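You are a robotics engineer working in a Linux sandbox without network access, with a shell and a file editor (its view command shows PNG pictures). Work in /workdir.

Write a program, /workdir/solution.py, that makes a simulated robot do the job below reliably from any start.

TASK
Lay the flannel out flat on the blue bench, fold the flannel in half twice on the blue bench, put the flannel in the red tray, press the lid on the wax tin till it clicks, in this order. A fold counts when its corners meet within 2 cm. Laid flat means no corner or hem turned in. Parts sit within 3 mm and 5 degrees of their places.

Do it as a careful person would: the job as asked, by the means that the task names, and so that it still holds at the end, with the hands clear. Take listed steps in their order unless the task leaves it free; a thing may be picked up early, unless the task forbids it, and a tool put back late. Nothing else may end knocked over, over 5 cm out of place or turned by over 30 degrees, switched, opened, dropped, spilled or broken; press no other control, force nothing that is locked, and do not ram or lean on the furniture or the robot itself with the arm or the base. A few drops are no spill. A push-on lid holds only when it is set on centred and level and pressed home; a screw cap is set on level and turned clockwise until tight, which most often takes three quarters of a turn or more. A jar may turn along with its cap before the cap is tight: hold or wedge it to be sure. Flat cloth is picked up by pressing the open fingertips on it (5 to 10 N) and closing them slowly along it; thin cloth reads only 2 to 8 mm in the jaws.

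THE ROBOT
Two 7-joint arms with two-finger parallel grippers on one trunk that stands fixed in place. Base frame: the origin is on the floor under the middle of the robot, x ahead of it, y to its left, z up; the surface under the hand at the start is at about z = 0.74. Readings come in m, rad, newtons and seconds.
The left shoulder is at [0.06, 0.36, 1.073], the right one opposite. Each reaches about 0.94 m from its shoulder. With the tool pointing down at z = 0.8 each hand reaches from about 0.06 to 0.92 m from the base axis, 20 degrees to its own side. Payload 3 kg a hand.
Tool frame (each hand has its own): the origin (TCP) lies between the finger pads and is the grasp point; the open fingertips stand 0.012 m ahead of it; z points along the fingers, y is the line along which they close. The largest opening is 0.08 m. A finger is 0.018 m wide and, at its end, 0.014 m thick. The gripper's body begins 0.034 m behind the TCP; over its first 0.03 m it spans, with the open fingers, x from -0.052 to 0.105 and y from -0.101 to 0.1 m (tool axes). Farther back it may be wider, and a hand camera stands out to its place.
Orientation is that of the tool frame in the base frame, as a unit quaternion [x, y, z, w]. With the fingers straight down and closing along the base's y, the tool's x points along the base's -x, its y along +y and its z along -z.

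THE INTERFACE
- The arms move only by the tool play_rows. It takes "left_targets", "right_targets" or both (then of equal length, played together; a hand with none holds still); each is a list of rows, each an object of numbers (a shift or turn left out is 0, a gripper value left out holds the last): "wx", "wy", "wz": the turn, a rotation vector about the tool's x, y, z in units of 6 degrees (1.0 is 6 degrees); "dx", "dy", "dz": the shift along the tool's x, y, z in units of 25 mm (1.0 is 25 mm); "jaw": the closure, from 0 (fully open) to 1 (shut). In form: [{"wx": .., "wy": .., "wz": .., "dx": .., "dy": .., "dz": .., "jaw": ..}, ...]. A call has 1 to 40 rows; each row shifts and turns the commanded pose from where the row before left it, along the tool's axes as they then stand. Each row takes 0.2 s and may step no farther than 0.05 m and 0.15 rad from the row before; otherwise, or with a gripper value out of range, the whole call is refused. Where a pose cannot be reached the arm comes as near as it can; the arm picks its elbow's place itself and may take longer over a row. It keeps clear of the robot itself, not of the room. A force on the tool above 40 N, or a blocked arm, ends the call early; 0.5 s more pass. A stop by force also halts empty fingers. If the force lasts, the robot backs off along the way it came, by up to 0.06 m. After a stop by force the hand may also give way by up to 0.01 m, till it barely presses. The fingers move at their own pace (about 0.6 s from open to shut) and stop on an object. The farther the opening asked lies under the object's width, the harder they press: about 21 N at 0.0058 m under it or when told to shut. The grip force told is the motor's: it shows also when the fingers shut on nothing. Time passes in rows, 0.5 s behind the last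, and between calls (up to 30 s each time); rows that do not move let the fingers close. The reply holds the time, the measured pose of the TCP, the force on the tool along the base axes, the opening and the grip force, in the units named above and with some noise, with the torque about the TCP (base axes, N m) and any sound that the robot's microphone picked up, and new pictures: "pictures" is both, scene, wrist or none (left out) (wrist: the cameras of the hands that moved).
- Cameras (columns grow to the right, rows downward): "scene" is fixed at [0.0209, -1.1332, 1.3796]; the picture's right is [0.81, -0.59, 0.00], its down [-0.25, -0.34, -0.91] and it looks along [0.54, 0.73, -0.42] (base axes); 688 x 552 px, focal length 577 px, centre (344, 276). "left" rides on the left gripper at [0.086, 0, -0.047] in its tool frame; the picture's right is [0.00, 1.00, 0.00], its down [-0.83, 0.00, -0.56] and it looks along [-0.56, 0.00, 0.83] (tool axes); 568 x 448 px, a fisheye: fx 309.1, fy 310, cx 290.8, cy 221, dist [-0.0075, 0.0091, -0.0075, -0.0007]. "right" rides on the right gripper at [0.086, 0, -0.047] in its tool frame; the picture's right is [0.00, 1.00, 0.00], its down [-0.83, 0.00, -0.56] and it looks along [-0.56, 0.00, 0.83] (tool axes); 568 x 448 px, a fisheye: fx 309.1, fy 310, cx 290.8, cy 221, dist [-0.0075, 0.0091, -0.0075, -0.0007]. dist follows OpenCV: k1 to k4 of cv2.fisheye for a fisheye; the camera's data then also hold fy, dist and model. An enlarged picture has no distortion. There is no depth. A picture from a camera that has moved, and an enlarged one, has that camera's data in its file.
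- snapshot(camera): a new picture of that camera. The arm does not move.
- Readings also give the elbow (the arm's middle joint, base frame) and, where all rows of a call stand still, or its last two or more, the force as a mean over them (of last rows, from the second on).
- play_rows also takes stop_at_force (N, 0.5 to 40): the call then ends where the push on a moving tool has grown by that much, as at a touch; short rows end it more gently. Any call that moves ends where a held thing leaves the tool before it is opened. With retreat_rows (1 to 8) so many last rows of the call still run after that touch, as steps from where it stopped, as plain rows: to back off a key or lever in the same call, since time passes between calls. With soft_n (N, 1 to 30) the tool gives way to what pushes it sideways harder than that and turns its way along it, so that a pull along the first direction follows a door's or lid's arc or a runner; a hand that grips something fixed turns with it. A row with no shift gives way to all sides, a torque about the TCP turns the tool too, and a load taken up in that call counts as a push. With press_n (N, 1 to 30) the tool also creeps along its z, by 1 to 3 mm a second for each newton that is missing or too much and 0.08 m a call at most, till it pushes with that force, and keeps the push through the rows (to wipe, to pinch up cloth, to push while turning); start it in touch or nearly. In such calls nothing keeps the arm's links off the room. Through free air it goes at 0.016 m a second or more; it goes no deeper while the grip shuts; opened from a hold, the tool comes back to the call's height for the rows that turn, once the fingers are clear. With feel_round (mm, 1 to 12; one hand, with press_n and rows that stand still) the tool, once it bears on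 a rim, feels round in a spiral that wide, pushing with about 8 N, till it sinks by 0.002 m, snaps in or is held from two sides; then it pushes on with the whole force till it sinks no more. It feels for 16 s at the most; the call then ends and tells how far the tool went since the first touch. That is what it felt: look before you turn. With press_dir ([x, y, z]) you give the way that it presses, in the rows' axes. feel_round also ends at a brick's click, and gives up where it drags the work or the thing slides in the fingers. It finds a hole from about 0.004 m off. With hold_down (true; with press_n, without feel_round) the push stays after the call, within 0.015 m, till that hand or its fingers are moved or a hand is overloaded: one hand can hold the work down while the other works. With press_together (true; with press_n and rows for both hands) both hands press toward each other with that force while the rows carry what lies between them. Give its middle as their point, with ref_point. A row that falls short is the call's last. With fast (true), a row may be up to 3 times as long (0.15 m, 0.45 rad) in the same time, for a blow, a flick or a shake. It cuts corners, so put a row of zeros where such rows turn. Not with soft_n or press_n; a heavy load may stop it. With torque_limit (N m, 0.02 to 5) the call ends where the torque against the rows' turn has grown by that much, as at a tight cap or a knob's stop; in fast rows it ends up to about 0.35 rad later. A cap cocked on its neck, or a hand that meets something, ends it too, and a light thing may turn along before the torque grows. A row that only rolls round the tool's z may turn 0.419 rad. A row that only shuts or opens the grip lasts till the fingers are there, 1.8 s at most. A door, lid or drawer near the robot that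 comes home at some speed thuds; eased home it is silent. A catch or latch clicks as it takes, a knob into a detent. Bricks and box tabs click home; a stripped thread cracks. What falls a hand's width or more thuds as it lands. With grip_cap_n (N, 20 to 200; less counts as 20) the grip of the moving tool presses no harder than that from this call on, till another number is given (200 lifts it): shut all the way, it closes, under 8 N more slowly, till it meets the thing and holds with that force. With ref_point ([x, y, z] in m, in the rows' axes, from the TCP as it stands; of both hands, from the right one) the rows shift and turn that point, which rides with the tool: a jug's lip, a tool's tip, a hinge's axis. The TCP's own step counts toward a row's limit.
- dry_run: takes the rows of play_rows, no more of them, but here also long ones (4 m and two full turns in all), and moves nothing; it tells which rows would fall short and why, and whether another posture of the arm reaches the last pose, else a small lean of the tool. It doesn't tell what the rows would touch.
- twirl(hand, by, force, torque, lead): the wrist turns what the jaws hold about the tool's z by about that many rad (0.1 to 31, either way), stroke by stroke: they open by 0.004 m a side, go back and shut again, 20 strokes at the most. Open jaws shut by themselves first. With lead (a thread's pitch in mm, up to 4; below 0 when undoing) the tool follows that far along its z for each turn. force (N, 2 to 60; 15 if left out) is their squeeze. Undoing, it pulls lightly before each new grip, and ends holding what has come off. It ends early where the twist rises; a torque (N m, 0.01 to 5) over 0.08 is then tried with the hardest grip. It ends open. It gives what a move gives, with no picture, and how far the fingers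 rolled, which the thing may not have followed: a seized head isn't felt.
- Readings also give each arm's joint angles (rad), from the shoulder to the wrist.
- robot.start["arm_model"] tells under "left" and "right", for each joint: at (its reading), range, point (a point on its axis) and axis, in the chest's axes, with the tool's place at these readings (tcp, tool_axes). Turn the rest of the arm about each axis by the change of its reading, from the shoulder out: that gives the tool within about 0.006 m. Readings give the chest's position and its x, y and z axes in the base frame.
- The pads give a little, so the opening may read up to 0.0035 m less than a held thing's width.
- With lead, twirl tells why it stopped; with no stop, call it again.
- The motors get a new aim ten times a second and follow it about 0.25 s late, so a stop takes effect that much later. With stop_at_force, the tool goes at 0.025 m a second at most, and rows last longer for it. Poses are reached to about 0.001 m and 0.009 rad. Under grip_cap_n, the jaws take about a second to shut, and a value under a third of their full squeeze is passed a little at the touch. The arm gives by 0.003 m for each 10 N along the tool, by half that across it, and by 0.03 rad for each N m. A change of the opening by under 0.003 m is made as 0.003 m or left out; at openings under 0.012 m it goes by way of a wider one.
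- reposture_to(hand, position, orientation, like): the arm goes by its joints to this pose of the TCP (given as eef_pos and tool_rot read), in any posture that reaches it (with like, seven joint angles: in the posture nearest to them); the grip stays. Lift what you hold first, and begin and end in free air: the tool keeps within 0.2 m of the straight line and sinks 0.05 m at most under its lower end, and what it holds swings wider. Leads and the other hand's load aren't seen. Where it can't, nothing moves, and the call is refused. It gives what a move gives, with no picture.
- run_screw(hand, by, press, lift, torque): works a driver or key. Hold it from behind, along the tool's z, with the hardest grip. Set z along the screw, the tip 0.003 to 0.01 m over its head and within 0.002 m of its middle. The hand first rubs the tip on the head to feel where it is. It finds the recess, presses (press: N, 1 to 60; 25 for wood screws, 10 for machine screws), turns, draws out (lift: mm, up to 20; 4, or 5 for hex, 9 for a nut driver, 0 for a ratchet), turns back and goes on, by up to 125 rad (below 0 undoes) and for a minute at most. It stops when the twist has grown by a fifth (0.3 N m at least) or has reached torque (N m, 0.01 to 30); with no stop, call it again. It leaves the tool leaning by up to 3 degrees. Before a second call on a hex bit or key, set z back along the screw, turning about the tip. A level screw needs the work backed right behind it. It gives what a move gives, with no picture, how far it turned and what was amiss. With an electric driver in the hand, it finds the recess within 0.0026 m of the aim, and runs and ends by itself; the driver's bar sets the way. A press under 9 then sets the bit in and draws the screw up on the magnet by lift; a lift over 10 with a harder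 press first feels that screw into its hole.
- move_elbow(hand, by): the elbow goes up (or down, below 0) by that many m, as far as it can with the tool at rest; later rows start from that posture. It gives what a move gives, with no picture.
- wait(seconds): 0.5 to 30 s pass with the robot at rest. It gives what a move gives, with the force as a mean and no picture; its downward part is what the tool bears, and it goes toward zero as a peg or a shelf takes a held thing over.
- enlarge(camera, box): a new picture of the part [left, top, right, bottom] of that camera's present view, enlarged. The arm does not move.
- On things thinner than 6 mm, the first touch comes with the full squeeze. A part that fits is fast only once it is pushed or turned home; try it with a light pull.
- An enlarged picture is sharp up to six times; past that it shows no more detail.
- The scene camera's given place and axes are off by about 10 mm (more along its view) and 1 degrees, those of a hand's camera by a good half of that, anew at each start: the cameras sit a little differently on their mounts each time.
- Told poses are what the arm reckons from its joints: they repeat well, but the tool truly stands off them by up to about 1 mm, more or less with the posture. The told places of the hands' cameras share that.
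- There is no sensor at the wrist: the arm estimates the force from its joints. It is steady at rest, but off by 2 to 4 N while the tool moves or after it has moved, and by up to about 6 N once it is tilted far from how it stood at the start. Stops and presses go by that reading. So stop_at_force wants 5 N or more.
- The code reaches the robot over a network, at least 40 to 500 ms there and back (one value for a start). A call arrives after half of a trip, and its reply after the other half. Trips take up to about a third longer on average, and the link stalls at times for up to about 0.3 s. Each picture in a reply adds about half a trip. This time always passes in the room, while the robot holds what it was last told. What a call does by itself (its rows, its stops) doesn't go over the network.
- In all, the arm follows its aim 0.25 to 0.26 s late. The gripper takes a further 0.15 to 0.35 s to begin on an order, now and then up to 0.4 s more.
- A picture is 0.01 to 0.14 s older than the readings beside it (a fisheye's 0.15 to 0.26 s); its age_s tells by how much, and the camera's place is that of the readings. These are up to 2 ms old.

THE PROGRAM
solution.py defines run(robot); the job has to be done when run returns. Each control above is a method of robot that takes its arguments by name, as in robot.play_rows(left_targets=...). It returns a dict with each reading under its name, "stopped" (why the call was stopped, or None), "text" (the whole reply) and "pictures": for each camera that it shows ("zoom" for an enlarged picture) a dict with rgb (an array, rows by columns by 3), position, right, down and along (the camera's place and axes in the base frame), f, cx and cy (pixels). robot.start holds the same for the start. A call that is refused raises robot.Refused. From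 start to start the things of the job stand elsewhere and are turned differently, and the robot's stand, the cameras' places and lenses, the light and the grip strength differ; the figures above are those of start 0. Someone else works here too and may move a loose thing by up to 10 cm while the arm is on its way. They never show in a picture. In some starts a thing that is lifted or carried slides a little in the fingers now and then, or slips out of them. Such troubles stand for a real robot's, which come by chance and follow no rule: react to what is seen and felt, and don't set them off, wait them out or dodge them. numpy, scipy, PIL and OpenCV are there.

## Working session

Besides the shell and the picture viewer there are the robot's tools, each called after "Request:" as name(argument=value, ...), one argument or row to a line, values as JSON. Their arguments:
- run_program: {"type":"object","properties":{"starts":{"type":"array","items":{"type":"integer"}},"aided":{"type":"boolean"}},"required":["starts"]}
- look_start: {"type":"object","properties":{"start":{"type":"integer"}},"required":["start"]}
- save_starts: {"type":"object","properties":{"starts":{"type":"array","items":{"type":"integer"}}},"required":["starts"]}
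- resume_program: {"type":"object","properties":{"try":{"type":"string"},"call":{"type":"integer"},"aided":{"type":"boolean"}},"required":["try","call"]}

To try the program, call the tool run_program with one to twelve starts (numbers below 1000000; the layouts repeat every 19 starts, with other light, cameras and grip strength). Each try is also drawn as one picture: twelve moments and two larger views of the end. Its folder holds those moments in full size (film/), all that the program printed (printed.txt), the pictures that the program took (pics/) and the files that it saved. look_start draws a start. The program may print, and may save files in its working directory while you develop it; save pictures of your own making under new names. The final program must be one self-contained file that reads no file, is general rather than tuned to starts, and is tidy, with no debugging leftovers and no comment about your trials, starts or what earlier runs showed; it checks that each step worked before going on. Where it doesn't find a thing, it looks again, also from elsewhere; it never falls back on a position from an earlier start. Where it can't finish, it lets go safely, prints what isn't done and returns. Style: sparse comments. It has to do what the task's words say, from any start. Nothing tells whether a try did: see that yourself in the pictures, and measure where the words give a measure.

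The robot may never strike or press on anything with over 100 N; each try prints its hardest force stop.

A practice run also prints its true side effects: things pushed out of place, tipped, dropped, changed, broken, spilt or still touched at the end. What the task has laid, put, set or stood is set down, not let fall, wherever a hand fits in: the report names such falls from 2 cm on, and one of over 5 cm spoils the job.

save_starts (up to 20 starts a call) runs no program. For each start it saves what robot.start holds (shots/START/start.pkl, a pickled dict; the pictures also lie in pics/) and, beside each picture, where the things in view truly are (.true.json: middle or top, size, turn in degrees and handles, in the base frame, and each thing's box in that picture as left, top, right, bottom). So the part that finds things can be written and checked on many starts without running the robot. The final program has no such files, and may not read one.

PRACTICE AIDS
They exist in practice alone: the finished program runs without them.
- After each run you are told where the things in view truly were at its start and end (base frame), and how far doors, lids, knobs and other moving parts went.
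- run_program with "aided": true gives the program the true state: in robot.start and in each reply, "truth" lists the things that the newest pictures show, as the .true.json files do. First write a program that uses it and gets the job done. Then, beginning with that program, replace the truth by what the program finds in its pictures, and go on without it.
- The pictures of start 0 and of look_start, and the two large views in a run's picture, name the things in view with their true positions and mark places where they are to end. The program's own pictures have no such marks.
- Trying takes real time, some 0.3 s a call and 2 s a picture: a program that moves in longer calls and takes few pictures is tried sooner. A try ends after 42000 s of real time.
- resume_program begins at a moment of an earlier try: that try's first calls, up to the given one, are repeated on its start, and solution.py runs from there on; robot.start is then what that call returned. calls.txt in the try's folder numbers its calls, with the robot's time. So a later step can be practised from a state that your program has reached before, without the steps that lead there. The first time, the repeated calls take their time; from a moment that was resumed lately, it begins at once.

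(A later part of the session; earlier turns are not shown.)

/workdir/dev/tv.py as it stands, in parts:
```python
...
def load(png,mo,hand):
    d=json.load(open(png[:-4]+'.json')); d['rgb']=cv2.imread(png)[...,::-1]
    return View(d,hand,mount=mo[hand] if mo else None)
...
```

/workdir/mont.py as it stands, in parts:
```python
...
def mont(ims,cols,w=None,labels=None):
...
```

View /workdir/tmp/m.png

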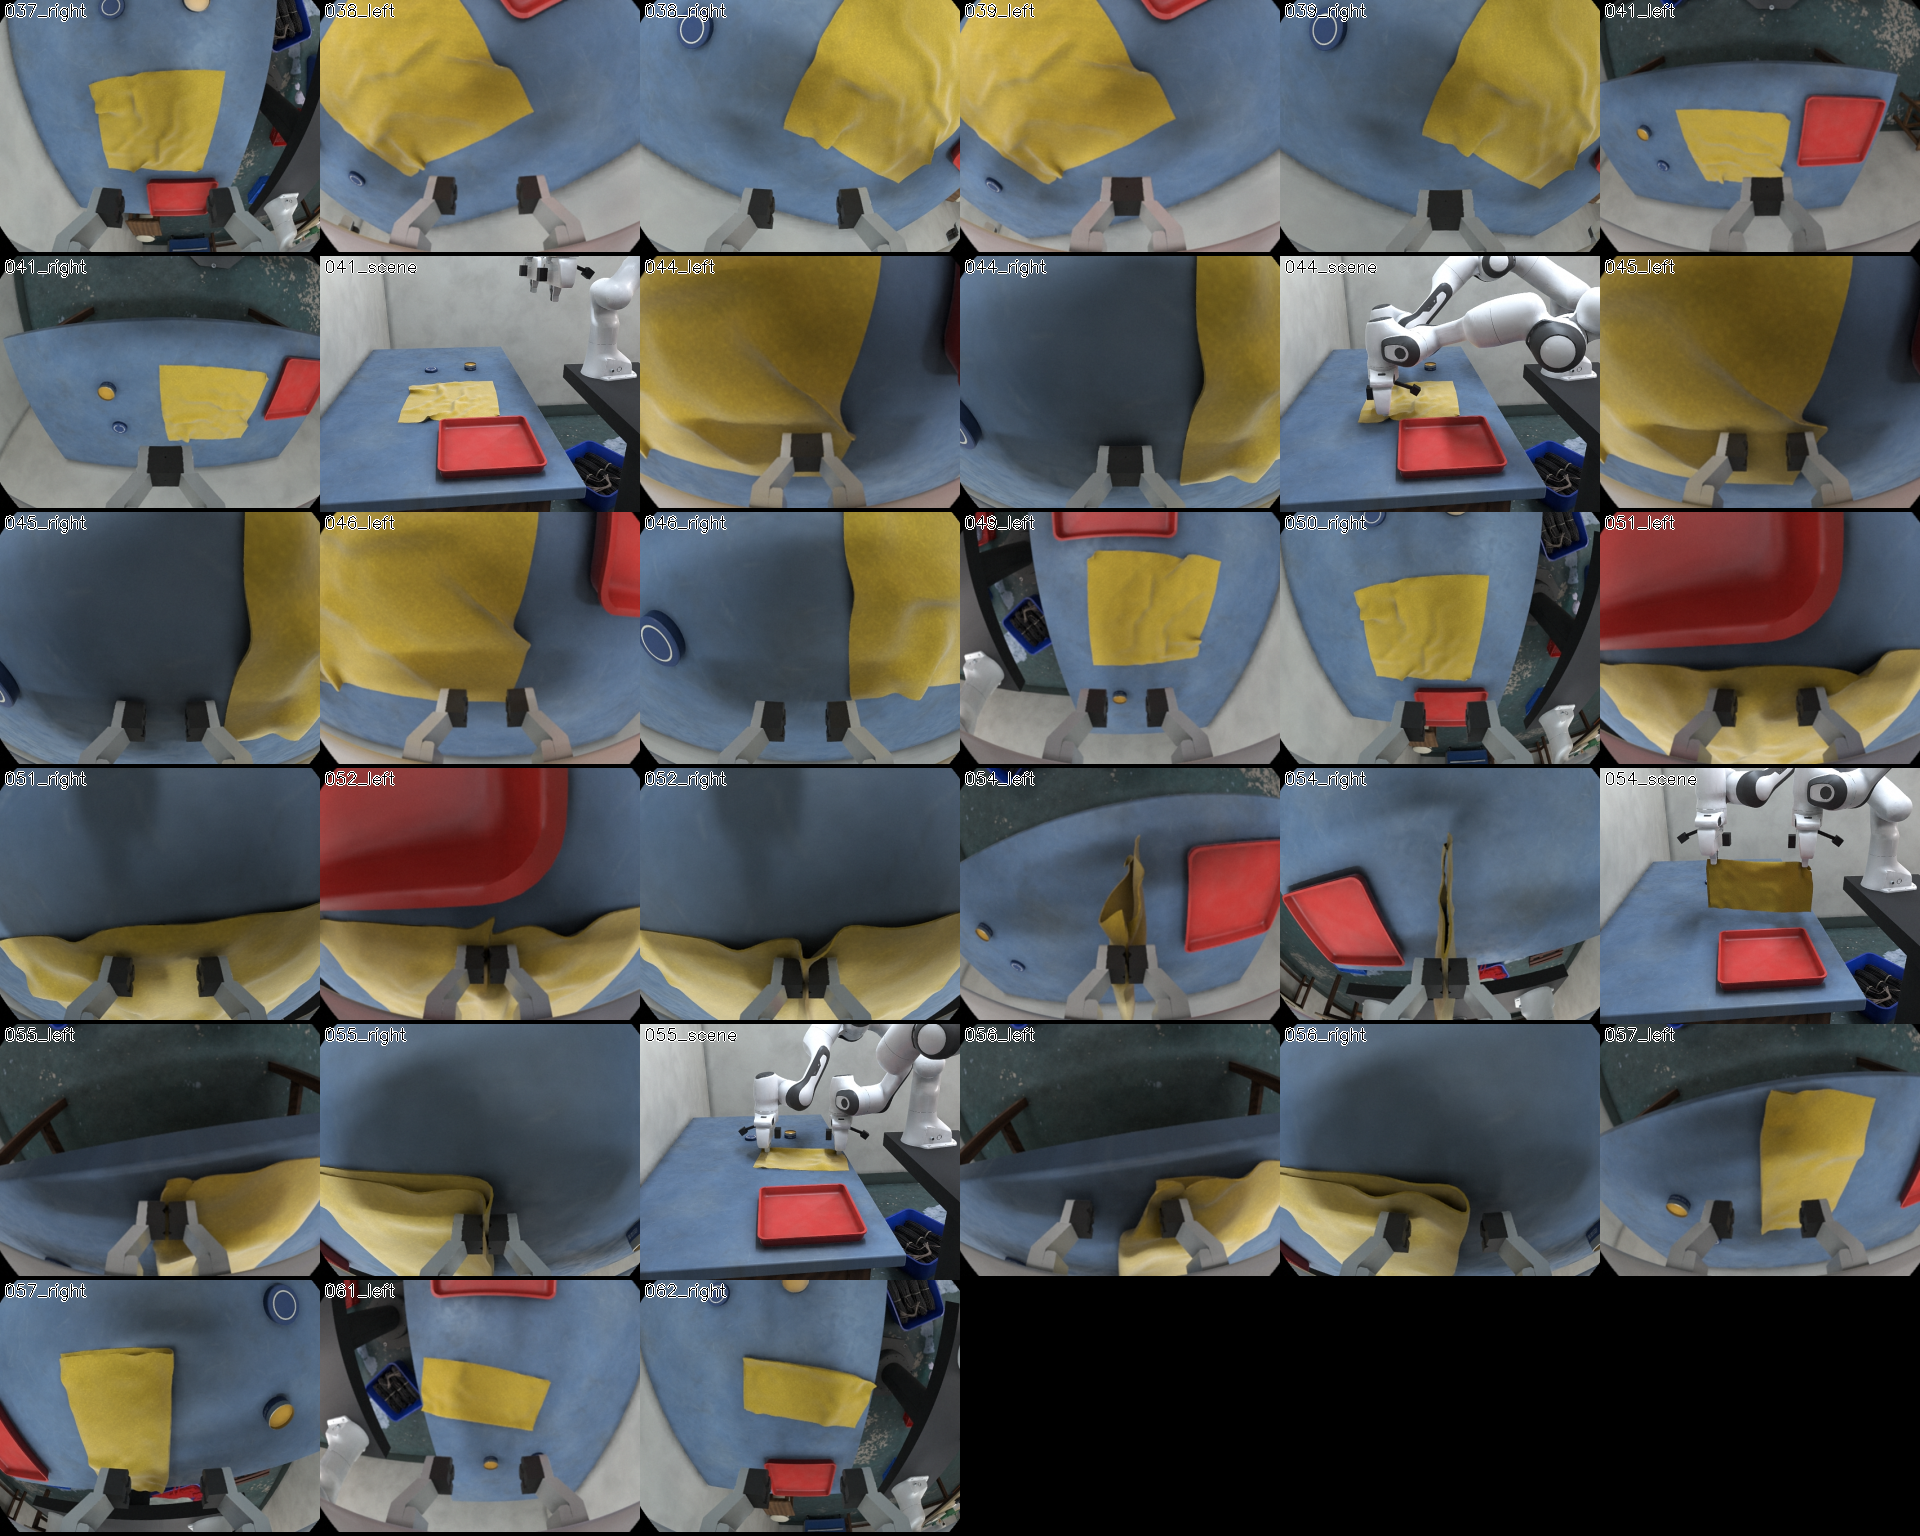

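```bash
cd /workdir; ls; ls dev runs; wc -l dev/*.py; cat dev/lib0.py dev/vis.py
```

```text
dev
mont.py
pics
runs
shots
solution.py
start0
tmp
dev:
col.py
cor.py
e1.py
e2.py
e3.py
e4.py
e5.py
ex.py
lib0.py
log.txt
show.py
t1.py
t2.py
t3.py
tv.py
vis.py

runs:
002_start0
003_start1
003_start2
003_start3
003_start4
003_start5
003_start6
003_start7
003_start8
004_start1
004_start3
004_start5
004_start6
004_start7
004_start8
005_start3
006_start3
   84 dev/col.py
   65 dev/cor.py
   19 dev/e1.py
   15 dev/e2.py
   33 dev/e3.py
   15 dev/e4.py
   36 dev/e5.py
   56 dev/ex.py
  107 dev/lib0.py
    6 dev/show.py
   15 dev/t1.py
   24 dev/t2.py
   26 dev/t3.py
   18 dev/tv.py
   71 dev/vis.py
  590 total
import time
import numpy as np
import cv2
import pickle
from scipy.optimize import least_squares
from scipy.ndimage import gaussian_filter1d, maximum_filter1d
LOG = open('log.txt', 'a')
def log(*a):
    print(*a, file=LOG, flush=True)
np.set_printoptions(precision=4, suppress=True, linewidth=200)
from scipy.spatial.transform import Rotation as Rot

HANDS = ('left', 'right')
UP = np.array([0.0, 0.0, 1.0])
DOWN = Rot.from_quat([0, 1, 0, 0])


def unit(v):
    v = np.asarray(v, float)
    return v / (np.linalg.norm(v) + 1e-12)


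def frame(z, x):
    z = unit(z)
    x = unit(np.asarray(x, float) - z * np.dot(x, z))
    return Rot.from_matrix(np.c_[x, np.cross(z, x), z])


def down(yaw=0.0, pitch=0.0, roll=0.0):
    return Rot.from_euler('z', yaw, degrees=True) * DOWN * Rot.from_euler('yx', [pitch, roll], degrees=True)


class Bot:
    def __init__(self, robot):
        self.r = robot
        self.s = dict(robot.start)
        self.t0 = time.time()
        self.n = 0

    def call(self, name, **kw):
        t = time.time()
        out = getattr(self.r, name)(**kw)
        self.n += 1
        self.s.update({k: v for k, v in out.items()})
        self.log(name, out, time.time() - t)
        return out

    def log(self, name, out, dt):
        s = self.s
        log(f"#{self.n} {name} t={s['t']} real={dt:.1f} stop={str(out.get('stopped'))[:90]}", *[
            f"{h[0]}:{s[h + '_eef_pos']} F{s[h + '_contact_force']} w{s[h + '_grip_width']} g{s[h + '_gripper_force']}" for h in HANDS])
        for o in out.get('truth') or []:
            if o['name'] == 'flannel':
                log('    ', o['own_corners'], o['lies_open'], o['top_z']); self.truth = o

    def pos(self, h):
        return np.array(self.s[h + '_eef_pos'], float)

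    def rot(self, h):
        return Rot.from_quat(self.s[h + '_tool_rot'])

    def play(self, paths, step=0.04, turn=0.13, jaw=None, hold=0, **kw):
        cur = {h: (self.pos(h), self.rot(h)) for h in paths}
        rows = {h: [] for h in paths}
        for i in range(len(next(iter(paths.values())))):
            goal = {}
            for h in paths:
                p, R = paths[h][i]
                goal[h] = (cur[h][0] if p is None else np.asarray(p, float), cur[h][1] if R is None else R)
            n = max(1, *[int(np.ceil(max(np.linalg.norm(goal[h][0] - cur[h][0]) / step,
                                         (cur[h][1].inv() * goal[h][1]).magnitude() / turn))) for h in paths])
            for h in paths:
                p, R = cur[h]
                w = (R.inv() * goal[h][1]).as_rotvec() / n
                d = (goal[h][0] - p) / n
                for _ in range(n):
                    v = R.inv().apply(d) / 0.025
                    a = np.degrees(w) / 6
                    rows[h].append(dict(dx=float(v[0]), dy=float(v[1]), dz=float(v[2]), wx=float(a[0]), wy=float(a[1]), wz=float(a[2])))
                    R = R * Rot.from_rotvec(w)
            cur = goal
        for h in paths:
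            rows[h] += [dict(dx=0.0) for _ in range(hold)]
            if jaw and h in jaw:
                rows[h][0]['jaw'] = jaw[h]
        n = len(next(iter(rows.values())))
        pics = kw.pop('pictures', None)
        for a in range(0, n, 40):
            k = dict(kw)
            if pics and a + 40 >= n:
                k['pictures'] = pics
            out = self.call('play_rows', **{h + '_targets': rows[h][a:a + 40] for h in rows}, **k)
            if out['stopped']:
                break
        return out

    def move(self, h, p=None, R=None, **kw):
        return self.play({h: [(p, R)]}, **kw)

    def jaw(self, h, j, **kw):
        return self.call('play_rows', **{h + '_targets': [dict(jaw=j)]}, **kw)

    def snap(self, cam):
        return self.call('snapshot', camera=cam)['pictures'][cam]

    def zoom(self, cam, box):
        return self.call('enlarge', camera=cam, box=[int(b) for b in box])['pictures']['zoom']
class View:
    """A picture with its camera model; mount is the correction (shift, turn) in the camera's own axes."""

    def __init__(self, pic, hand=None, held=None, mount=None):
        self.rgb = np.ascontiguousarray(pic['rgb'])
        self.hand = hand
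        self.fisheye = pic.get('model') == 'fisheye'
        self.k = np.array(pic['dist']) if self.fisheye else None
        self.f = np.array([pic['f'], pic.get('fy', pic['f'])])
        self.c = np.array([pic['cx'], pic['cy']])
        self.told_p = np.array(pic['position'], float)
        self.told_R = Rot.from_matrix(np.c_[pic['right'], pic['down'], pic['along']]).as_matrix()
        self.mount_R = self.told_R if held is None else held
        self.correct(np.zeros(6) if mount is None else mount)

    def correct(self, m):
        self.p = self.told_p + self.mount_R @ m[:3]
        self.R = Rot.from_rotvec(self.mount_R @ m[3:6]).as_matrix() @ self.told_R

    def project(self, P):
        q = (np.asarray(P, float) - self.p) @ self.R
        if self.fisheye:
            r = np.hypot(q[..., 0], q[..., 1]) + 1e-12
            t = np.arctan2(r, q[..., 2])
            s = np.where(t < 1.3, self.bend(t), 9.0) / r
        else:
            s = 1 / np.maximum(q[..., 2], 1e-6)
        return q[..., :2] * s[..., None] * self.f + self.c

    def bend(self, t):
        t2 = t * t
        return t * (1 + t2 * (self.k[0] + t2 * (self.k[1] + t2 * (self.k[2] + t2 * self.k[3]))))

    def rays(self, uv):
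        n = (np.asarray(uv, float) - self.c) / self.f
        if self.fisheye:
            r = np.linalg.norm(n, axis=-1) + 1e-12
            t = r.copy()
            for _ in range(4):
                t += r - self.bend(t)
            d = np.concatenate([n * (np.sin(t) / r)[..., None], np.cos(t)[..., None]], -1)
        else:
            d = np.concatenate([n, np.ones(n.shape[:-1] + (1,))], -1)
            d /= np.linalg.norm(d, axis=-1, keepdims=True)
        return d @ self.R.T

    def hit(self, uv, z):
        d = self.rays(uv)
        return self.p + d * ((z - self.p[2]) / np.minimum(d[..., 2], -1e-3))[..., None]


class Grid:
    """A level raster over the bench; rows run along x, columns along y."""

    def __init__(self, lo, hi, step):
        self.lo, self.step = np.array(lo, float), step
        self.shape = tuple(np.ceil((np.array(hi) - self.lo) / step).astype(int))
        i, j = np.mgrid[:self.shape[0], :self.shape[1]]
        self.xy = self.lo + np.stack([i, j], -1) * step

    def at(self, cols_rows):
        return self.lo + np.asarray(cols_rows, float)[..., ::-1] * self.step

    def cell(self, xy):
        return ((np.asarray(xy, float)[..., :2] - self.lo) / self.step)[..., ::-1]

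    def warp(self, view, img, z):
        uv = view.project(np.dstack([self.xy, np.full(self.shape, z)])).astype(np.float32)
        h, w = img.shape[:2]
        seen = (uv[..., 0] > 1) & (uv[..., 0] < w - 2) & (uv[..., 1] > 1) & (uv[..., 1] < h - 2)
        return cv2.remap(img, uv[..., 0], uv[..., 1], cv2.INTER_LINEAR), seen
```

```bash
cd /workdir; cat dev/col.py dev/cor.py dev/ex.py dev/e5.py; cat dev/tv.py dev/show.py mont.py
```

```text
def tones(rgb, blur=0.7):
    """Yellowness and redness, both nearly independent of the brightness."""
    f = cv2.GaussianBlur(rgb.astype(np.float32), (0, 0), blur) + 6
    r, g, b = f[..., 0], f[..., 1], f[..., 2]
    return ((r + g) / 2 - b) / ((r + g) / 2 + b), (r - g) / (r + g)


def disc(n):
    return cv2.getStructuringElement(cv2.MORPH_ELLIPSE, (2 * int(n) + 1,) * 2)


def largest(mask):
    n, lab, stats, _ = cv2.connectedComponentsWithStats(mask.astype(np.uint8), connectivity=4)
    return lab == 1 + np.argmax(stats[1:, 4]) if n > 1 else np.zeros(mask.shape, bool)


def bench_mask(view):
    yellow, red = tones(view.rgb, 1.5)
    light = view.rgb.max(2)
    return (yellow < -0.045) & (red < 0.02) & (light > 45)


def grain(view, grid, z):
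    """The bench's fine mottling as seen from above, and where it is to be seen."""
    log = np.log(view.rgb.astype(np.float32).sum(2) + 10)
    img, seen = grid.warp(view, log, z)
    ok = (grid.warp(view, bench_mask(view).astype(np.float32), z)[0] > 0.99) & seen
    ok = cv2.erode(ok.astype(np.uint8), disc(4)).astype(np.float32)
    fine, coarse = (cv2.GaussianBlur(img * ok, (0, 0), s) / (cv2.GaussianBlur(ok, (0, 0), s) + 1e-4) for s in (1.0, 5))
    return np.clip((fine - coarse) * ok, -0.03, 0.03), ok


def matches(views, grid, z, reach):
    maps = [grain(v, grid, z) for v in views]
    half, found = 20, []
    edge = half + reach
    cover = [cv2.blur(ok, (2 * half + 1,) * 2) for _, ok in maps]
    for a in range(len(views)):
        for b in range(a):
            for i in range(edge, grid.shape[0] - edge, 26):
                for j in range(edge, grid.shape[1] - edge, 26):
                    if min(cover[a][i, j], cover[b][i, j]) < 0.85:
                        continue
                    score = cv2.matchTemplate(maps[b][0][i - edge:i + edge + 1, j - edge:j + edge + 1],
                                              maps[a][0][i - half:i + half + 1, j - half:j + half + 1],
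                                              cv2.TM_CCOEFF_NORMED)
                    _, best, _, (u, v) = cv2.minMaxLoc(score)
                    if best < 0.3 or not (0 < u < 2 * reach and 0 < v < 2 * reach):
                        continue
                    du, dv = ((p - m) / (2 * (2 * best - p - m) + 1e-9) for m, p in
                              ((score[v, u - 1], score[v, u + 1]), (score[v - 1, u], score[v + 1, u])))
                    ends = grid.at([[j, i], [j + u + du - reach, i + v + dv - reach]])
                    found.append((a, b, best, *views[a].project([*ends[0], z]), *views[b].project([*ends[1], z])))
    return np.array(found).reshape(-1, 7)


def calibrate(views, z):
    """The mounts of both hand cameras and the bench's height, from the bench's grain in several pictures."""
    grid = Grid([0.2, -0.8], [1.05, 0.6], 0.002)
    spread = np.array(([0.005] * 3 + [0.01] * 3) * 2 + [0.0005])
    x = np.zeros(13)

    def apply(x):
        for v in views:
            v.correct((x * spread)[6 * HANDS.index(v.hand):][:6])
        return z + x[12] * spread[12]

    def gaps(x):
        level = apply(x)
        out = np.zeros((len(m), 2))
        for n, v in enumerate(views):
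            for side, sign in ((0, 1), (1, -1)):
                pick = m[:, side] == n
                out[pick] += sign * v.hit(m[pick, 3 + 2 * side:5 + 2 * side], level)[:, :2]
        return out

    for reach, scale in ((20, 0.003), (8, 0.001), (3, 0.0006)):
        m = matches(views, grid, apply(x), reach)
        if len(m) < 30:
            break
        x = least_squares(lambda x: np.r_[(gaps(x) * m[:, 2:3]).ravel() / scale, 0.6 * x], x, loss='cauchy').x
    good = int((np.linalg.norm(gaps(x), axis=1) < 0.0015).sum()) if len(m) else 0
    level = apply(x)
    return {h: (x * spread)[6 * i:6 * i + 6] for i, h in enumerate(HANDS)}, level, good
def cloth_share(view):
    """For each pixel, how far it is flannel: 0.5 on the outline."""
    yellow, red = tones(view.rgb, 0.6)
    sure = largest((yellow > 0.33) & (red < 0.2))
    n, lab = cv2.connectedComponents(cv2.erode(((yellow > 0.14) & (red < 0.2)).astype(np.uint8), disc(1)), connectivity=4)
    core = (np.bincount(lab[sure], minlength=n) > 30)[lab] & (lab > 0)
    if core.sum() < 50:
        return np.zeros(yellow.shape, np.float32)
    f = cv2.GaussianBlur(view.rgb.astype(np.float32), (0, 0), 0.6)
    chroma = f[..., 1] - f[..., 2]
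    inner = cv2.erode(core.astype(np.uint8), disc(1)).astype(np.float32)
    near = cv2.dilate(core.astype(np.uint8), disc(4))
    outer = 1.0 - near
    hi, lo = (cv2.GaussianBlur(chroma * w, (0, 0), 4) / (cv2.GaussianBlur(w.astype(np.float32), (0, 0), 4) + 1e-6)
              for w in (inner, outer))
    share = np.clip((chroma - lo) / np.maximum(hi - lo, 15), 0, 1) * near
    return np.maximum(share, inner).astype(np.float32)


def outline(mask, grid):
    """The mask's outer border as points 1 mm apart, anticlockwise seen from above."""
    found = cv2.findContours(mask.astype(np.uint8), cv2.RETR_EXTERNAL, cv2.CHAIN_APPROX_NONE)[0]
    if not found:
        return np.zeros((0, 2))
    p = gaussian_filter1d(grid.at(max(found, key=len)[:, 0]), 1.0, axis=0, mode='wrap')
    if cross(p, np.roll(p, -1, 0)).sum() < 0:
        p = p[::-1]
    p = np.vstack([p, p[:1]])
    s = np.r_[0, np.cumsum(np.linalg.norm(np.diff(p, axis=0), axis=1))]
    t = np.arange(0, s[-1], 0.001)
    return np.c_[np.interp(t, s, p[:, 0]), np.interp(t, s, p[:, 1])]


def cross(a, b):
    return a[..., 0] * b[..., 1] - a[..., 1] * b[..., 0]


def fit_line(p):
    """Middle, direction (from first to last) and scatter of points."""
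    c = p.mean(0)
    _, s, vt = np.linalg.svd(p - c, full_matrices=False)
    return c, vt[0] * np.sign(vt[0] @ (p[-1] - p[0])), s[1] / np.sqrt(len(p))


def meet(a, b):
    return a[0] + a[1] * cross(b[0] - a[0], b[1]) / (cross(a[1], b[1]) + 1e-9)


def tips(line, arm=20):
    """The outline's convex points, each with its two arms' directions and how far it is from a clean right angle."""
    n = len(line)
    if n < 4 * arm:
        return []
    a, b = line - np.roll(line, 9, 0), np.roll(line, -9, 0) - line
    bend = gaussian_filter1d(np.arctan2(cross(a, b), (a * b).sum(1)), 1.0, mode='wrap')
    out = []
    for i in np.flatnonzero((bend > 0.7) & (bend == maximum_filter1d(bend, 13, mode='wrap'))):
        back, ahead = (fit_line(line[(i + s * np.arange(3, arm)) % n]) for s in (-1, 1))
        angle = np.degrees(np.arccos(np.clip(back[1] @ ahead[1], -1, 1)))
        if not 25 < angle < 150:
            continue
        p = meet(back, ahead)
        blunt = np.linalg.norm(line[(i + np.arange(-4, 5)) % n] - p, axis=1).min()
        out.append(dict(p=p, arms=np.array([back[1], ahead[1]]), angle=angle, blunt=blunt, wavy=max(back[2], ahead[2]), at=i))
    return out
def yaw_for(h, axis, pref=None):
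    """Yaw that closes the jaws along axis."""
    a = np.degrees(np.arctan2(axis[1], axis[0])) - 90
    pref = (-45 if h == 'left' else 45) if pref is None else pref
    return (a - pref + 90) % 180 - 90 + pref

def P(xy, z):
    return np.array([xy[0], xy[1], z])

def xpinch(b, spots, w=0.036, pics='wrist', z=0.76, n=6, force=7):
    j = 1 - w / 0.08
    b.play({h: [(P(p, 0.86), R), (P(p, z + 0.015), R)] for h, (p, R) in spots.items()}, jaw={h: j for h in spots}, step=0.05, turn=0.149, pictures=pics)
    b.play({h: [(P(p, z), R)] for h, (p, R) in spots.items()}, step=0.01)
    rows = [dict(jaw=j)] * 3 + [dict(jaw=float(v)) for v in np.linspace(j, 1, n + 1)[1:]] + [dict(jaw=1)]
    return b.call('play_rows', **{h + '_targets': rows for h in spots}, press_n=force, pictures=pics)

def survey(b, c, mo, sep=0.15, z=1.08):
    b.play({'left': [([c[0], c[1] + sep, z], down(-90))], 'right': [([c[0], c[1] - sep, z], down(90))]}, step=0.05, turn=0.149, hold=1)
    return [View(b.snap(h), h, mount=mo[h]) for h in HANDS]

def setup(b):
    tr = {o['name']: o for o in b.r.start['truth']}
    c = np.array(tr['flannel']['centre'])
    vs = [View(b.r.start['pictures'][h], h) for h in HANDS]
    b.play({'left': [([c[0] - 0.08, c[1] + 0.2, 1.1], down(0, 12))], 'right': [([c[0] - 0.08, c[1] - 0.2, 1.1], down(0, 12))]}, step=0.05, turn=0.149, hold=1)
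    vs += [View(b.snap(h), h) for h in HANDS]
    vs += survey(b, c, {h: None for h in HANDS})
    mo, z, good = calibrate(vs, 0.74)
    log('CAL', repr(mo), z, good)
    pickle.dump((mo, z), open('cal.pkl', 'wb'))
    return tr, mo, z

def xshut(b, hands, widths, force=7, pics='wrist', settle=2):
    rows = [dict(jaw=1 - widths[0] / 0.08, dx=0.004 * (-1) ** i) for i in range(settle)]
    rows += [dict(jaw=1 - w / 0.08, dx=0.004 * (-1) ** i) for i, w in enumerate(widths[1:])] + [dict(jaw=1)]
    return b.call('play_rows', **{h + '_targets': rows for h in hands}, press_n=force, pictures=pics)

def pair(c, phi, s, z, mode):
    u = np.array([-np.sin(np.radians(phi)), np.cos(np.radians(phi))])
    return {'left': (P(np.array(c[:2]) + s * u, z), down(phi - mode)), 'right': (P(np.array(c[:2]) - s * u, z), down(phi + mode))}

def go2(b, ws, **kw):
    return b.play({h: [w[h] for w in ws] for h in HANDS}, **kw)

def span(l, r):
    d = np.array(l[:2]) - r[:2]
    return (np.array(l[:2]) + r[:2]) / 2, np.degrees(np.arctan2(-d[0], d[1])), np.linalg.norm(d) / 2

def own(b):
    return np.array(b.truth['own_corners'])[:, :2]

def xopen(b, w, press=0):
    if press:
        rows = [dict(dx=0.004 * (-1) ** i) for i in range(2)] + [dict(jaw=1 - v / 0.08, dx=0.004 * (-1) ** i) for i, v in enumerate(np.linspace(0.014, w, 4))] + [dict(dx=0.004)] * 2
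        return b.call('play_rows', left_targets=rows, right_targets=rows, press_n=press, pictures='wrist')
    return b.call('play_rows', **{h + '_targets': [dict(jaw=1 - w / 0.08)] for h in HANDS}, pictures='wrist')
def run(robot):
    b = Bot(robot)
    mo = {h: None for h in HANDS}
    W = [0.036, 0.028, 0.02, 0.013]
    J = {h: 1 - W[0] / 0.08 for h in HANDS}
    F = dict(step=0.05, turn=0.149)
    c, phi, s = span([0.853 - 0.012, 0.0125 - 0.022], [0.849 - 0.012, -0.280 + 0.022])
    go2(b, [pair(c, phi, s, 0.82, 0), pair(c, phi, s, 0.759, 0)], jaw=J, pictures='wrist', **F)
    xshut(b, HANDS, W)
    y = -0.17
    go2(b, [pair([0.62, y], 0, s, 1.0, 0), pair([0.38, y], 0, s, 1.10, 0)], pictures='both', **F)
    b.move('left', b.pos('left') + [0, 0.07, 0], step=0.004, stop_at_force=6)
    c, phi, s = span(b.pos('left'), b.pos('right'))
    s -= 0.004
    log('SPAN', s * 2)
    go2(b, [pair([0.38, y], 0, s, 1.10, 0), pair([0.47, y], 0, s, 1.035, 0), pair([0.77, y], 0, s, 0.765, 0), pair([0.785, y], 0, s, 0.757, 0)], step=0.03, pictures='both')
    xopen(b, 0.04, press=4)
    b.play({h: [(b.pos(h) + [0, 0, 0.05], None)] for h in HANDS}, pictures='wrist')
    survey(b, [0.62, y], mo)
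    log('FLAT', b.n)
    o = own(b)
    o = o[np.argsort(o[:, 1])]
    c, phi, s = span(o[2:].mean(0), o[:2].mean(0))
    s -= 0.013
    go2(b, [pair(c, phi, s, 0.80, 90), pair(c, phi, s, 0.759, 90)], jaw=J, pictures='wrist', **F)
    xshut(b, HANDS, W)
    s -= 0.002
    go2(b, [pair(c, phi, s, 0.95, 90)] + [pair([0.60, -0.06], a, s, 0.95, 90) for a in (10, 20, 30, 40, 50, 60, 70, 80)], step=0.04, hold=4, pictures='both')
    n = -np.array([np.cos(np.radians(80)), np.sin(np.radians(80))])
    c = np.array([0.60, -0.06])
    go2(b, [pair(c + n * d, 80, s, z, 90) for d, z in ((0.02, 0.91), (0.07, 0.87), (0.2, 0.765), (0.21, 0.76))], step=0.02, pictures='both')
    xopen(b, 0.04)
    b.play({h: [(b.pos(h) + [0, 0, 0.15], None)] for h in HANDS}, pictures='wrist')
    go2(b, [pair([0.58, -0.19], a, 0.15, 1.0, 90) for a in (60, 40, 20)], **F)
    survey(b, [0.58, -0.19], mo)
    log('FOLD1', b.n)
import os; os.chdir('/workdir/tmp')
for f in ('lib0','vis','col','cor'): exec(open('../dev/'+f+'.py').read())
import sys,json,glob
sys.path.insert(0,'..'); from mont import mont
def load(png,mo,hand):
    d=json.load(open(png[:-4]+'.json')); d['rgb']=cv2.imread(png)[...,::-1]
    return View(d,hand,mount=mo[hand] if mo else None)
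if __name__=='__main__':
    ims=[]
    for s in (3,7,8):
        r=f'../runs/004_start{s}'
        mo,z=pickle.load(open(r+'/cal.pkl','rb'))
        v=load(sorted(glob.glob(r+'/pics/*left.png'))[-1],mo,'left')
        g=Grid([0.38,-0.42],[0.92,0.16],0.001)
        ims.append(g.warp(v,v.rgb,z+0.002)[0][...,::-1])
        print(s,repr(mo),z)
        for t in tips(outline(g.warp(v,cloth_share(v),z+0.002)[0]>0.5,g)): print(t['p'],t['angle'])
    cv2.imwrite('m.png',mont(ims,3))
import sys,glob,cv2,os
sys.path.insert(0,'/workdir'); from mont import mont
r=sys.argv[1]; first=int(sys.argv[2]); cols=int(sys.argv[3]); w=int(sys.argv[4])
last=int(sys.argv[5]) if len(sys.argv)>5 else 9999
f=[x for x in sorted(glob.glob(f'/workdir/runs/{r}*/pics/*.png')) if first<=int(os.path.basename(x)[:3])<=last]
cv2.imwrite('/workdir/tmp/m.png',mont(f,cols,w,[os.path.basename(x)[:-4] for x in f]))
import cv2,numpy as np,sys
def mont(ims,cols,w=None,labels=None):
    out=[]
    for i,im in enumerate(ims):
        if isinstance(im,str): im=cv2.imread(im)
        if w: im=cv2.resize(im,(w,int(im.shape[0]*w/im.shape[1])),interpolation=cv2.INTER_AREA if w<im.shape[1] else cv2.INTER_CUBIC)
        im=im.copy()
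        cv2.putText(im,str(labels[i] if labels else i),(4,16),0,0.55,(255,255,255),2);cv2.putText(im,str(labels[i] if labels else i),(4,16),0,0.55,(0,0,0),1)
        out.append(im)
    H=max(i.shape[0] for i in out);W=max(i.shape[1] for i in out)
    rows=(len(out)+cols-1)//cols
    M=np.zeros((H*rows,W*cols,3),np.uint8)
    for i,im in enumerate(out):
        M[i//cols*H:i//cols*H+im.shape[0],i%cols*W:i%cols*W+im.shape[1]]=im
    return M
if __name__=='__main__':
    import os
    cv2.imwrite(sys.argv[1],mont(sys.argv[4:],int(sys.argv[2]),int(sys.argv[3]),[os.path.basename(a)[:-4] for a in sys.argv[4:]]))
```

View /workdir/start0/pics/000_scene.png

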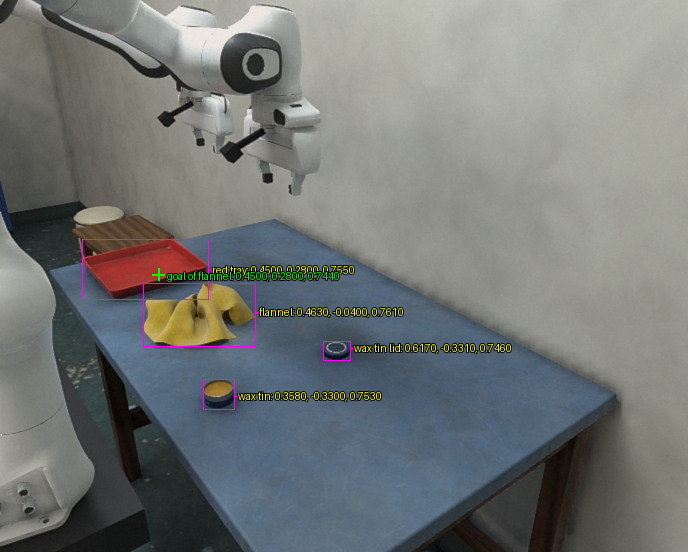

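```bash
cd /workdir; ls runs/004_start3 runs/004_start3/pics runs/006_start3; cat runs/004_start3/calls.txt | cut -c1-200; cat dev/e3.py; cat shots/0/pics/000_scene.true.json
```

```text
runs/004_start3:
cal.pkl
calls.txt
film
film.png
log.txt
pics
printed.txt
solution.py

runs/004_start3/pics:
000_left.json
000_left.png
000_right.json
000_right.png
000_scene.json
000_scene.png
002_left.json
002_left.png
003_right.json
003_right.png
006_left.json
006_left.png
007_right.json
007_right.png
010_right.json
010_right.png
012_right.json
012_right.png
014_right.json
014_right.png
014_scene.json
014_scene.png
015_right.json
015_right.png
015_scene.json
015_scene.png
017_left.json
017_left.png
018_left.json
018_left.png
021_left.json
021_left.png
023_left.json
023_left.png
023_right.json
023_right.png
023_scene.json
023_scene.png
024_scene.json
024_scene.png
025_scene.json
025_scene.png
026_left.json
026_left.png
026_right.json
026_right.png
026_scene.json
026_scene.png
031_left.json
031_left.png
032_right.json
032_right.png

runs/006_start3:
calls.txt
film
film.png
log.txt
pics
printed.txt
solution.py
1 3.0 s play_rows
2 3.3 s snapshot
3 3.7 s snapshot
4 7.0 s play_rows
5 7.3 s snapshot
6 7.7 s snapshot
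7 12.2 s play_rows
8 14.8 s play_rows
9 16.1 s play_rows
10 24.1 s play_rows
11 28.4 s play_rows
12 32.8 s play_rows
13 35.8 s play_rows
14 36.1 s snapshot
15 39.1 s play_rows
16 42.8 s play_rows
17 50.6 s play_rows
18 53.5 s play_rows
19 55.5 s play_rows
20 56.9 s play_rows
21 60.4 s play_rows
22 64.4 s play_rows
23 65.9 s play_rows
24 69.1 s play_rows
25 69.4 s snapshot
26 69.8 s snapshot
def run(robot):
    b = Bot(robot)
    tr, mo, zv = setup(b)
    c = np.array(tr['flannel']['centre'])[:2]
    own = np.array(tr['flannel']['own_corners'])[:, :2]
    ylo = max(tr['wax tin']['centre'][1], tr['wax tin lid']['centre'][1]) + 0.03
    yhi = tr['red tray']['centre'][1] - 0.123
    yc = (ylo + yhi) / 2
    xw = tr['blue bench']['top'][0] - 0.3375 + 0.2
    out = unit(own[1] - c)
    b.move('left', [xw, 0.3, 1.05], down(-90), step=0.05)
    R = down(yaw_for('right', out))
    xpinch(b, {'right': (own[1] - out * 0.022, R)})
    b.play({'right': [(P(c, 1.0), None), ([xw, yhi - 0.06, 1.225], down(0))]}, hold=3, pictures='both')
    b.play({'right': [([xw, yhi - 0.16, 1.15], None), ([xw, yhi - 0.40, 0.90], None)]}, step=0.03, pictures='both')
    b.move('left', [xw, yhi - 0.06, 1.02], down(-90), hold=1)
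    v = View(b.snap('left'), 'left', mount=mo['left'])
    g = Grid([xw - 0.25, yhi - 0.35], [xw + 0.25, yhi + 0.1], 0.0005)
    line = outline(g.warp(v, cloth_share(v), zv + 0.002)[0] > 0.5, g)
    tip = line[line[:, 1].argmax()]
    out = unit(tip - line[np.linalg.norm(line - tip, axis=1) < 0.04].mean(0))
    log('tip', tip, out, [t for t in tips(line) if np.linalg.norm(t['p'] - tip) < 0.02])
    xpinch(b, {'left': (tip - out * 0.022, down(yaw_for('left', out, 0)))})
    x0 = xw - 0.12
    b.play({'left': [([x0, yc + 0.17, 1.02], down(0))], 'right': [([x0, yc - 0.17, 1.02], down(0))]}, pictures='both')
    for s in (0.18, 0.19):
        b.play({'left': [([x0, yc + s, 1.02], down(0))], 'right': [([x0, yc - s, 1.02], down(0))]}, step=0.01, hold=2, pictures='scene')
    s = 0.187
    b.play({'left': [([x0 + 0.1, yc + s, 0.92], None), ([x0 + 0.28, yc + s, 0.765], None)],
            'right': [([x0 + 0.1, yc - s, 0.92], None), ([x0 + 0.28, yc - s, 0.765], None)]}, step=0.03, pictures='both')
    b.call('play_rows', left_targets=[dict(jaw=0.4)], right_targets=[dict(jaw=0.4)])
    b.play({h: [(b.pos(h) + [0, 0, 0.1], None)] for h in HANDS})
    survey(b, [x0 + 0.17, yc], mo)
{"time_s": 0.0, "things": [{"name": "flannel", "centre": [0.463, -0.04, 0.761], "corners": [[0.338, -0.085, 0.747], [0.484, -0.158, 0.741], [0.534, 0.001, 0.756], [0.372, 0.055, 0.774]], "top_z": 0.807, "own_corners": [[0.476, -0.032, 0.741], [0.558, -0.106, 0.741], [0.484, -0.158, 0.741], [0.381, 0.051, 0.742]], "lies_open": 0.31, "box": [143, 283, 255, 346]}, {"name": "blue bench", "top": [0.597, -0.15, 0.74], "size": [1.18, 0.675], "yaw": -90.0}, {"name": "red tray", "top": [0.45, 0.28, 0.744], "size": [0.231, 0.231], "yaw": -90.0}, {"name": "wax tin", "centre": [0.358, -0.33, 0.753], "size": [0.052, 0.052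, 0.027], "yaw": -133.0, "tilt": 0, "foot_top_z": [0.74, 0.767], "box": [203, 379, 234, 409]}, {"name": "wax tin lid", "centre": [0.617, -0.331, 0.746], "size": [0.056, 0.056, 0.012], "yaw": -179.0, "tilt": 0, "foot_top_z": [0.74, 0.752], "box": [323, 341, 350, 360]}, {"name": "red tray", "centre": [0.45, 0.28, 0.755], "size": [0.245, 0.245, 0.03], "yaw": -90.0, "tilt": 0, "foot_top_z": [0.74, 0.77], "box": [82, 239, 208, 299]}]}
```

```bash
cd /workdir; cat > dev/lay.py <<'E'
import json,glob,cv2,numpy as np,sys
sys.path.insert(0,'/workdir'); from mont import mont
ims=[];L={}
for s in range(19):
    T={}
    for f in glob.glob(f'/workdir/shots/{s}/pics/*.true.json'):
        for o in json.load(open(f))['things']: T.setdefault(o['name'],{}).update(o)
    L[s]=T
    im=np.full((300,330,3),255,np.uint8); k=270
    px=lambda p:(int((0.55-p[1])*k),int((1.15-p[0])*k))
    b=T['blue bench']['top']
    cv2.rectangle(im,px((b[0]-.3375,b[1]-.59)),px((b[0]+.3375,b[1]+.59)),(230,200,170),-1)
    t=T['red tray']['centre']
    cv2.rectangle(im,px((t[0]-.1225,t[1]-.1225)),px((t[0]+.1225,t[1]+.1225)),(60,60,220),-1)
    cv2.circle(im,px(T['wax tin']['centre']),7,(0,140,220),-1);cv2.circle(im,px(T['wax tin lid']['centre']),8,(90,30,0),-1)
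    cv2.circle(im,px(T['flannel']['centre']),30,(0,220,220),-1)
    for y in (.36,-.36): cv2.circle(im,px((.06,y)),int(.79*k),(0,0,0),1)
    ims.append(im)
    print(s,b[:2],t[:2],T['red tray']['yaw'],T['wax tin']['centre'][:2],T['wax tin lid']['centre'][:2],T['flannel']['centre'][:2])
cv2.imwrite('/workdir/tmp/m.png',mont(ims,5))
import pickle; pickle.dump(L,open('/workdir/tmp/layouts.pkl','wb'))
E
python3 dev/lay.py; which gcc g++ cc clang; python3 -c "import numba" 
```

```text
0 [0.597, -0.15] [0.45, 0.28] -90.0 [0.358, -0.33] [0.617, -0.331] [0.463, -0.04]
1 [0.698, -0.2] [0.55, 0.23] -90.0 [0.432, -0.412] [0.542, -0.353] [0.579, -0.124]
2 [0.648, -0.2] [0.5, 0.23] -90.0 [0.388, -0.311] [0.512, -0.31] [0.48, -0.119]
3 [0.748, -0.25] [0.6, 0.18] -90.0 [0.599, -0.466] [0.77, -0.459] [0.6, -0.114]
4 [0.598, -0.2] [0.45, 0.23] -90.0 [0.423, -0.297] [0.408, -0.439] [0.476, -0.074]
5 [0.648, -0.2] [0.5, 0.23] -90.0 [0.737, -0.397] [0.394, -0.346] [0.495, -0.135]
6 [0.698, -0.2] [0.55, 0.23] -90.0 [0.466, -0.47] [0.48, -0.277] [0.628, -0.106]
7 [0.648, -0.2] [0.5, 0.23] -90.0 [0.474, -0.463] [0.661, -0.418] [0.502, -0.189]
8 [0.698, -0.2] [0.55, 0.23] -90.0 [0.444, -0.372] [0.584, -0.392] [0.601, -0.099]
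9 [0.698, -0.2] [0.55, 0.23] -90.0 [0.66, -0.537] [0.49, -0.338] [0.549, -0.141]
10 [0.698, -0.2] [0.55, 0.23] -90.0 [0.478, -0.474] [0.632, -0.371] [0.509, -0.075]
11 [0.698, -0.2] [0.55, 0.23] -90.0 [0.71, -0.318] [0.695, -0.444] [0.503, -0.132]
12 [0.698, -0.2] [0.55, 0.23] -90.0 [0.427, -0.401] [0.706, -0.279] [0.57, -0.075]
13 [0.748, -0.3] [0.6, 0.13] -90.0 [0.632, -0.435] [0.747, -0.594] [0.578, -0.204]
14 [0.748, -0.25] [0.6, 0.18] -90.0 [0.615, -0.327] [0.532, -0.468] [0.582, -0.121]
15 [0.648, -0.2] [0.5, 0.23] -90.0 [0.621, -0.433] [0.437, -0.407] [0.553, -0.104]
16 [0.648, -0.25] [0.5, 0.18] -90.0 [0.443, -0.4] [0.553, -0.379] [0.469, -0.176]
17 [0.598, -0.15] [0.45, 0.28] -90.0 [0.416, -0.295] [0.515, -0.375] [0.447, -0.098]
18 [0.598, -0.15] [0.45, 0.28] -90.0 [0.374, -0.206] [0.389, -0.34] [0.443, -0.053]which: no gcc in (/usr/local/sbin:/usr/local/bin:/usr/sbin:/usr/bin:/sbin:/bin)
which: no g++ in (/usr/local/sbin:/usr/local/bin:/usr/sbin:/usr/bin:/sbin:/bin)
which: no cc in (/usr/local/sbin:/usr/local/bin:/usr/sbin:/usr/bin:/sbin:/bin)
which: no clang in (/usr/local/sbin:/usr/local/bin:/usr/sbin:/usr/bin:/sbin:/bin)
Traceback (most recent call last):
  File "<string>", line 1, in <module>
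    import numba
ModuleNotFoundError: No module named 'numba'
```

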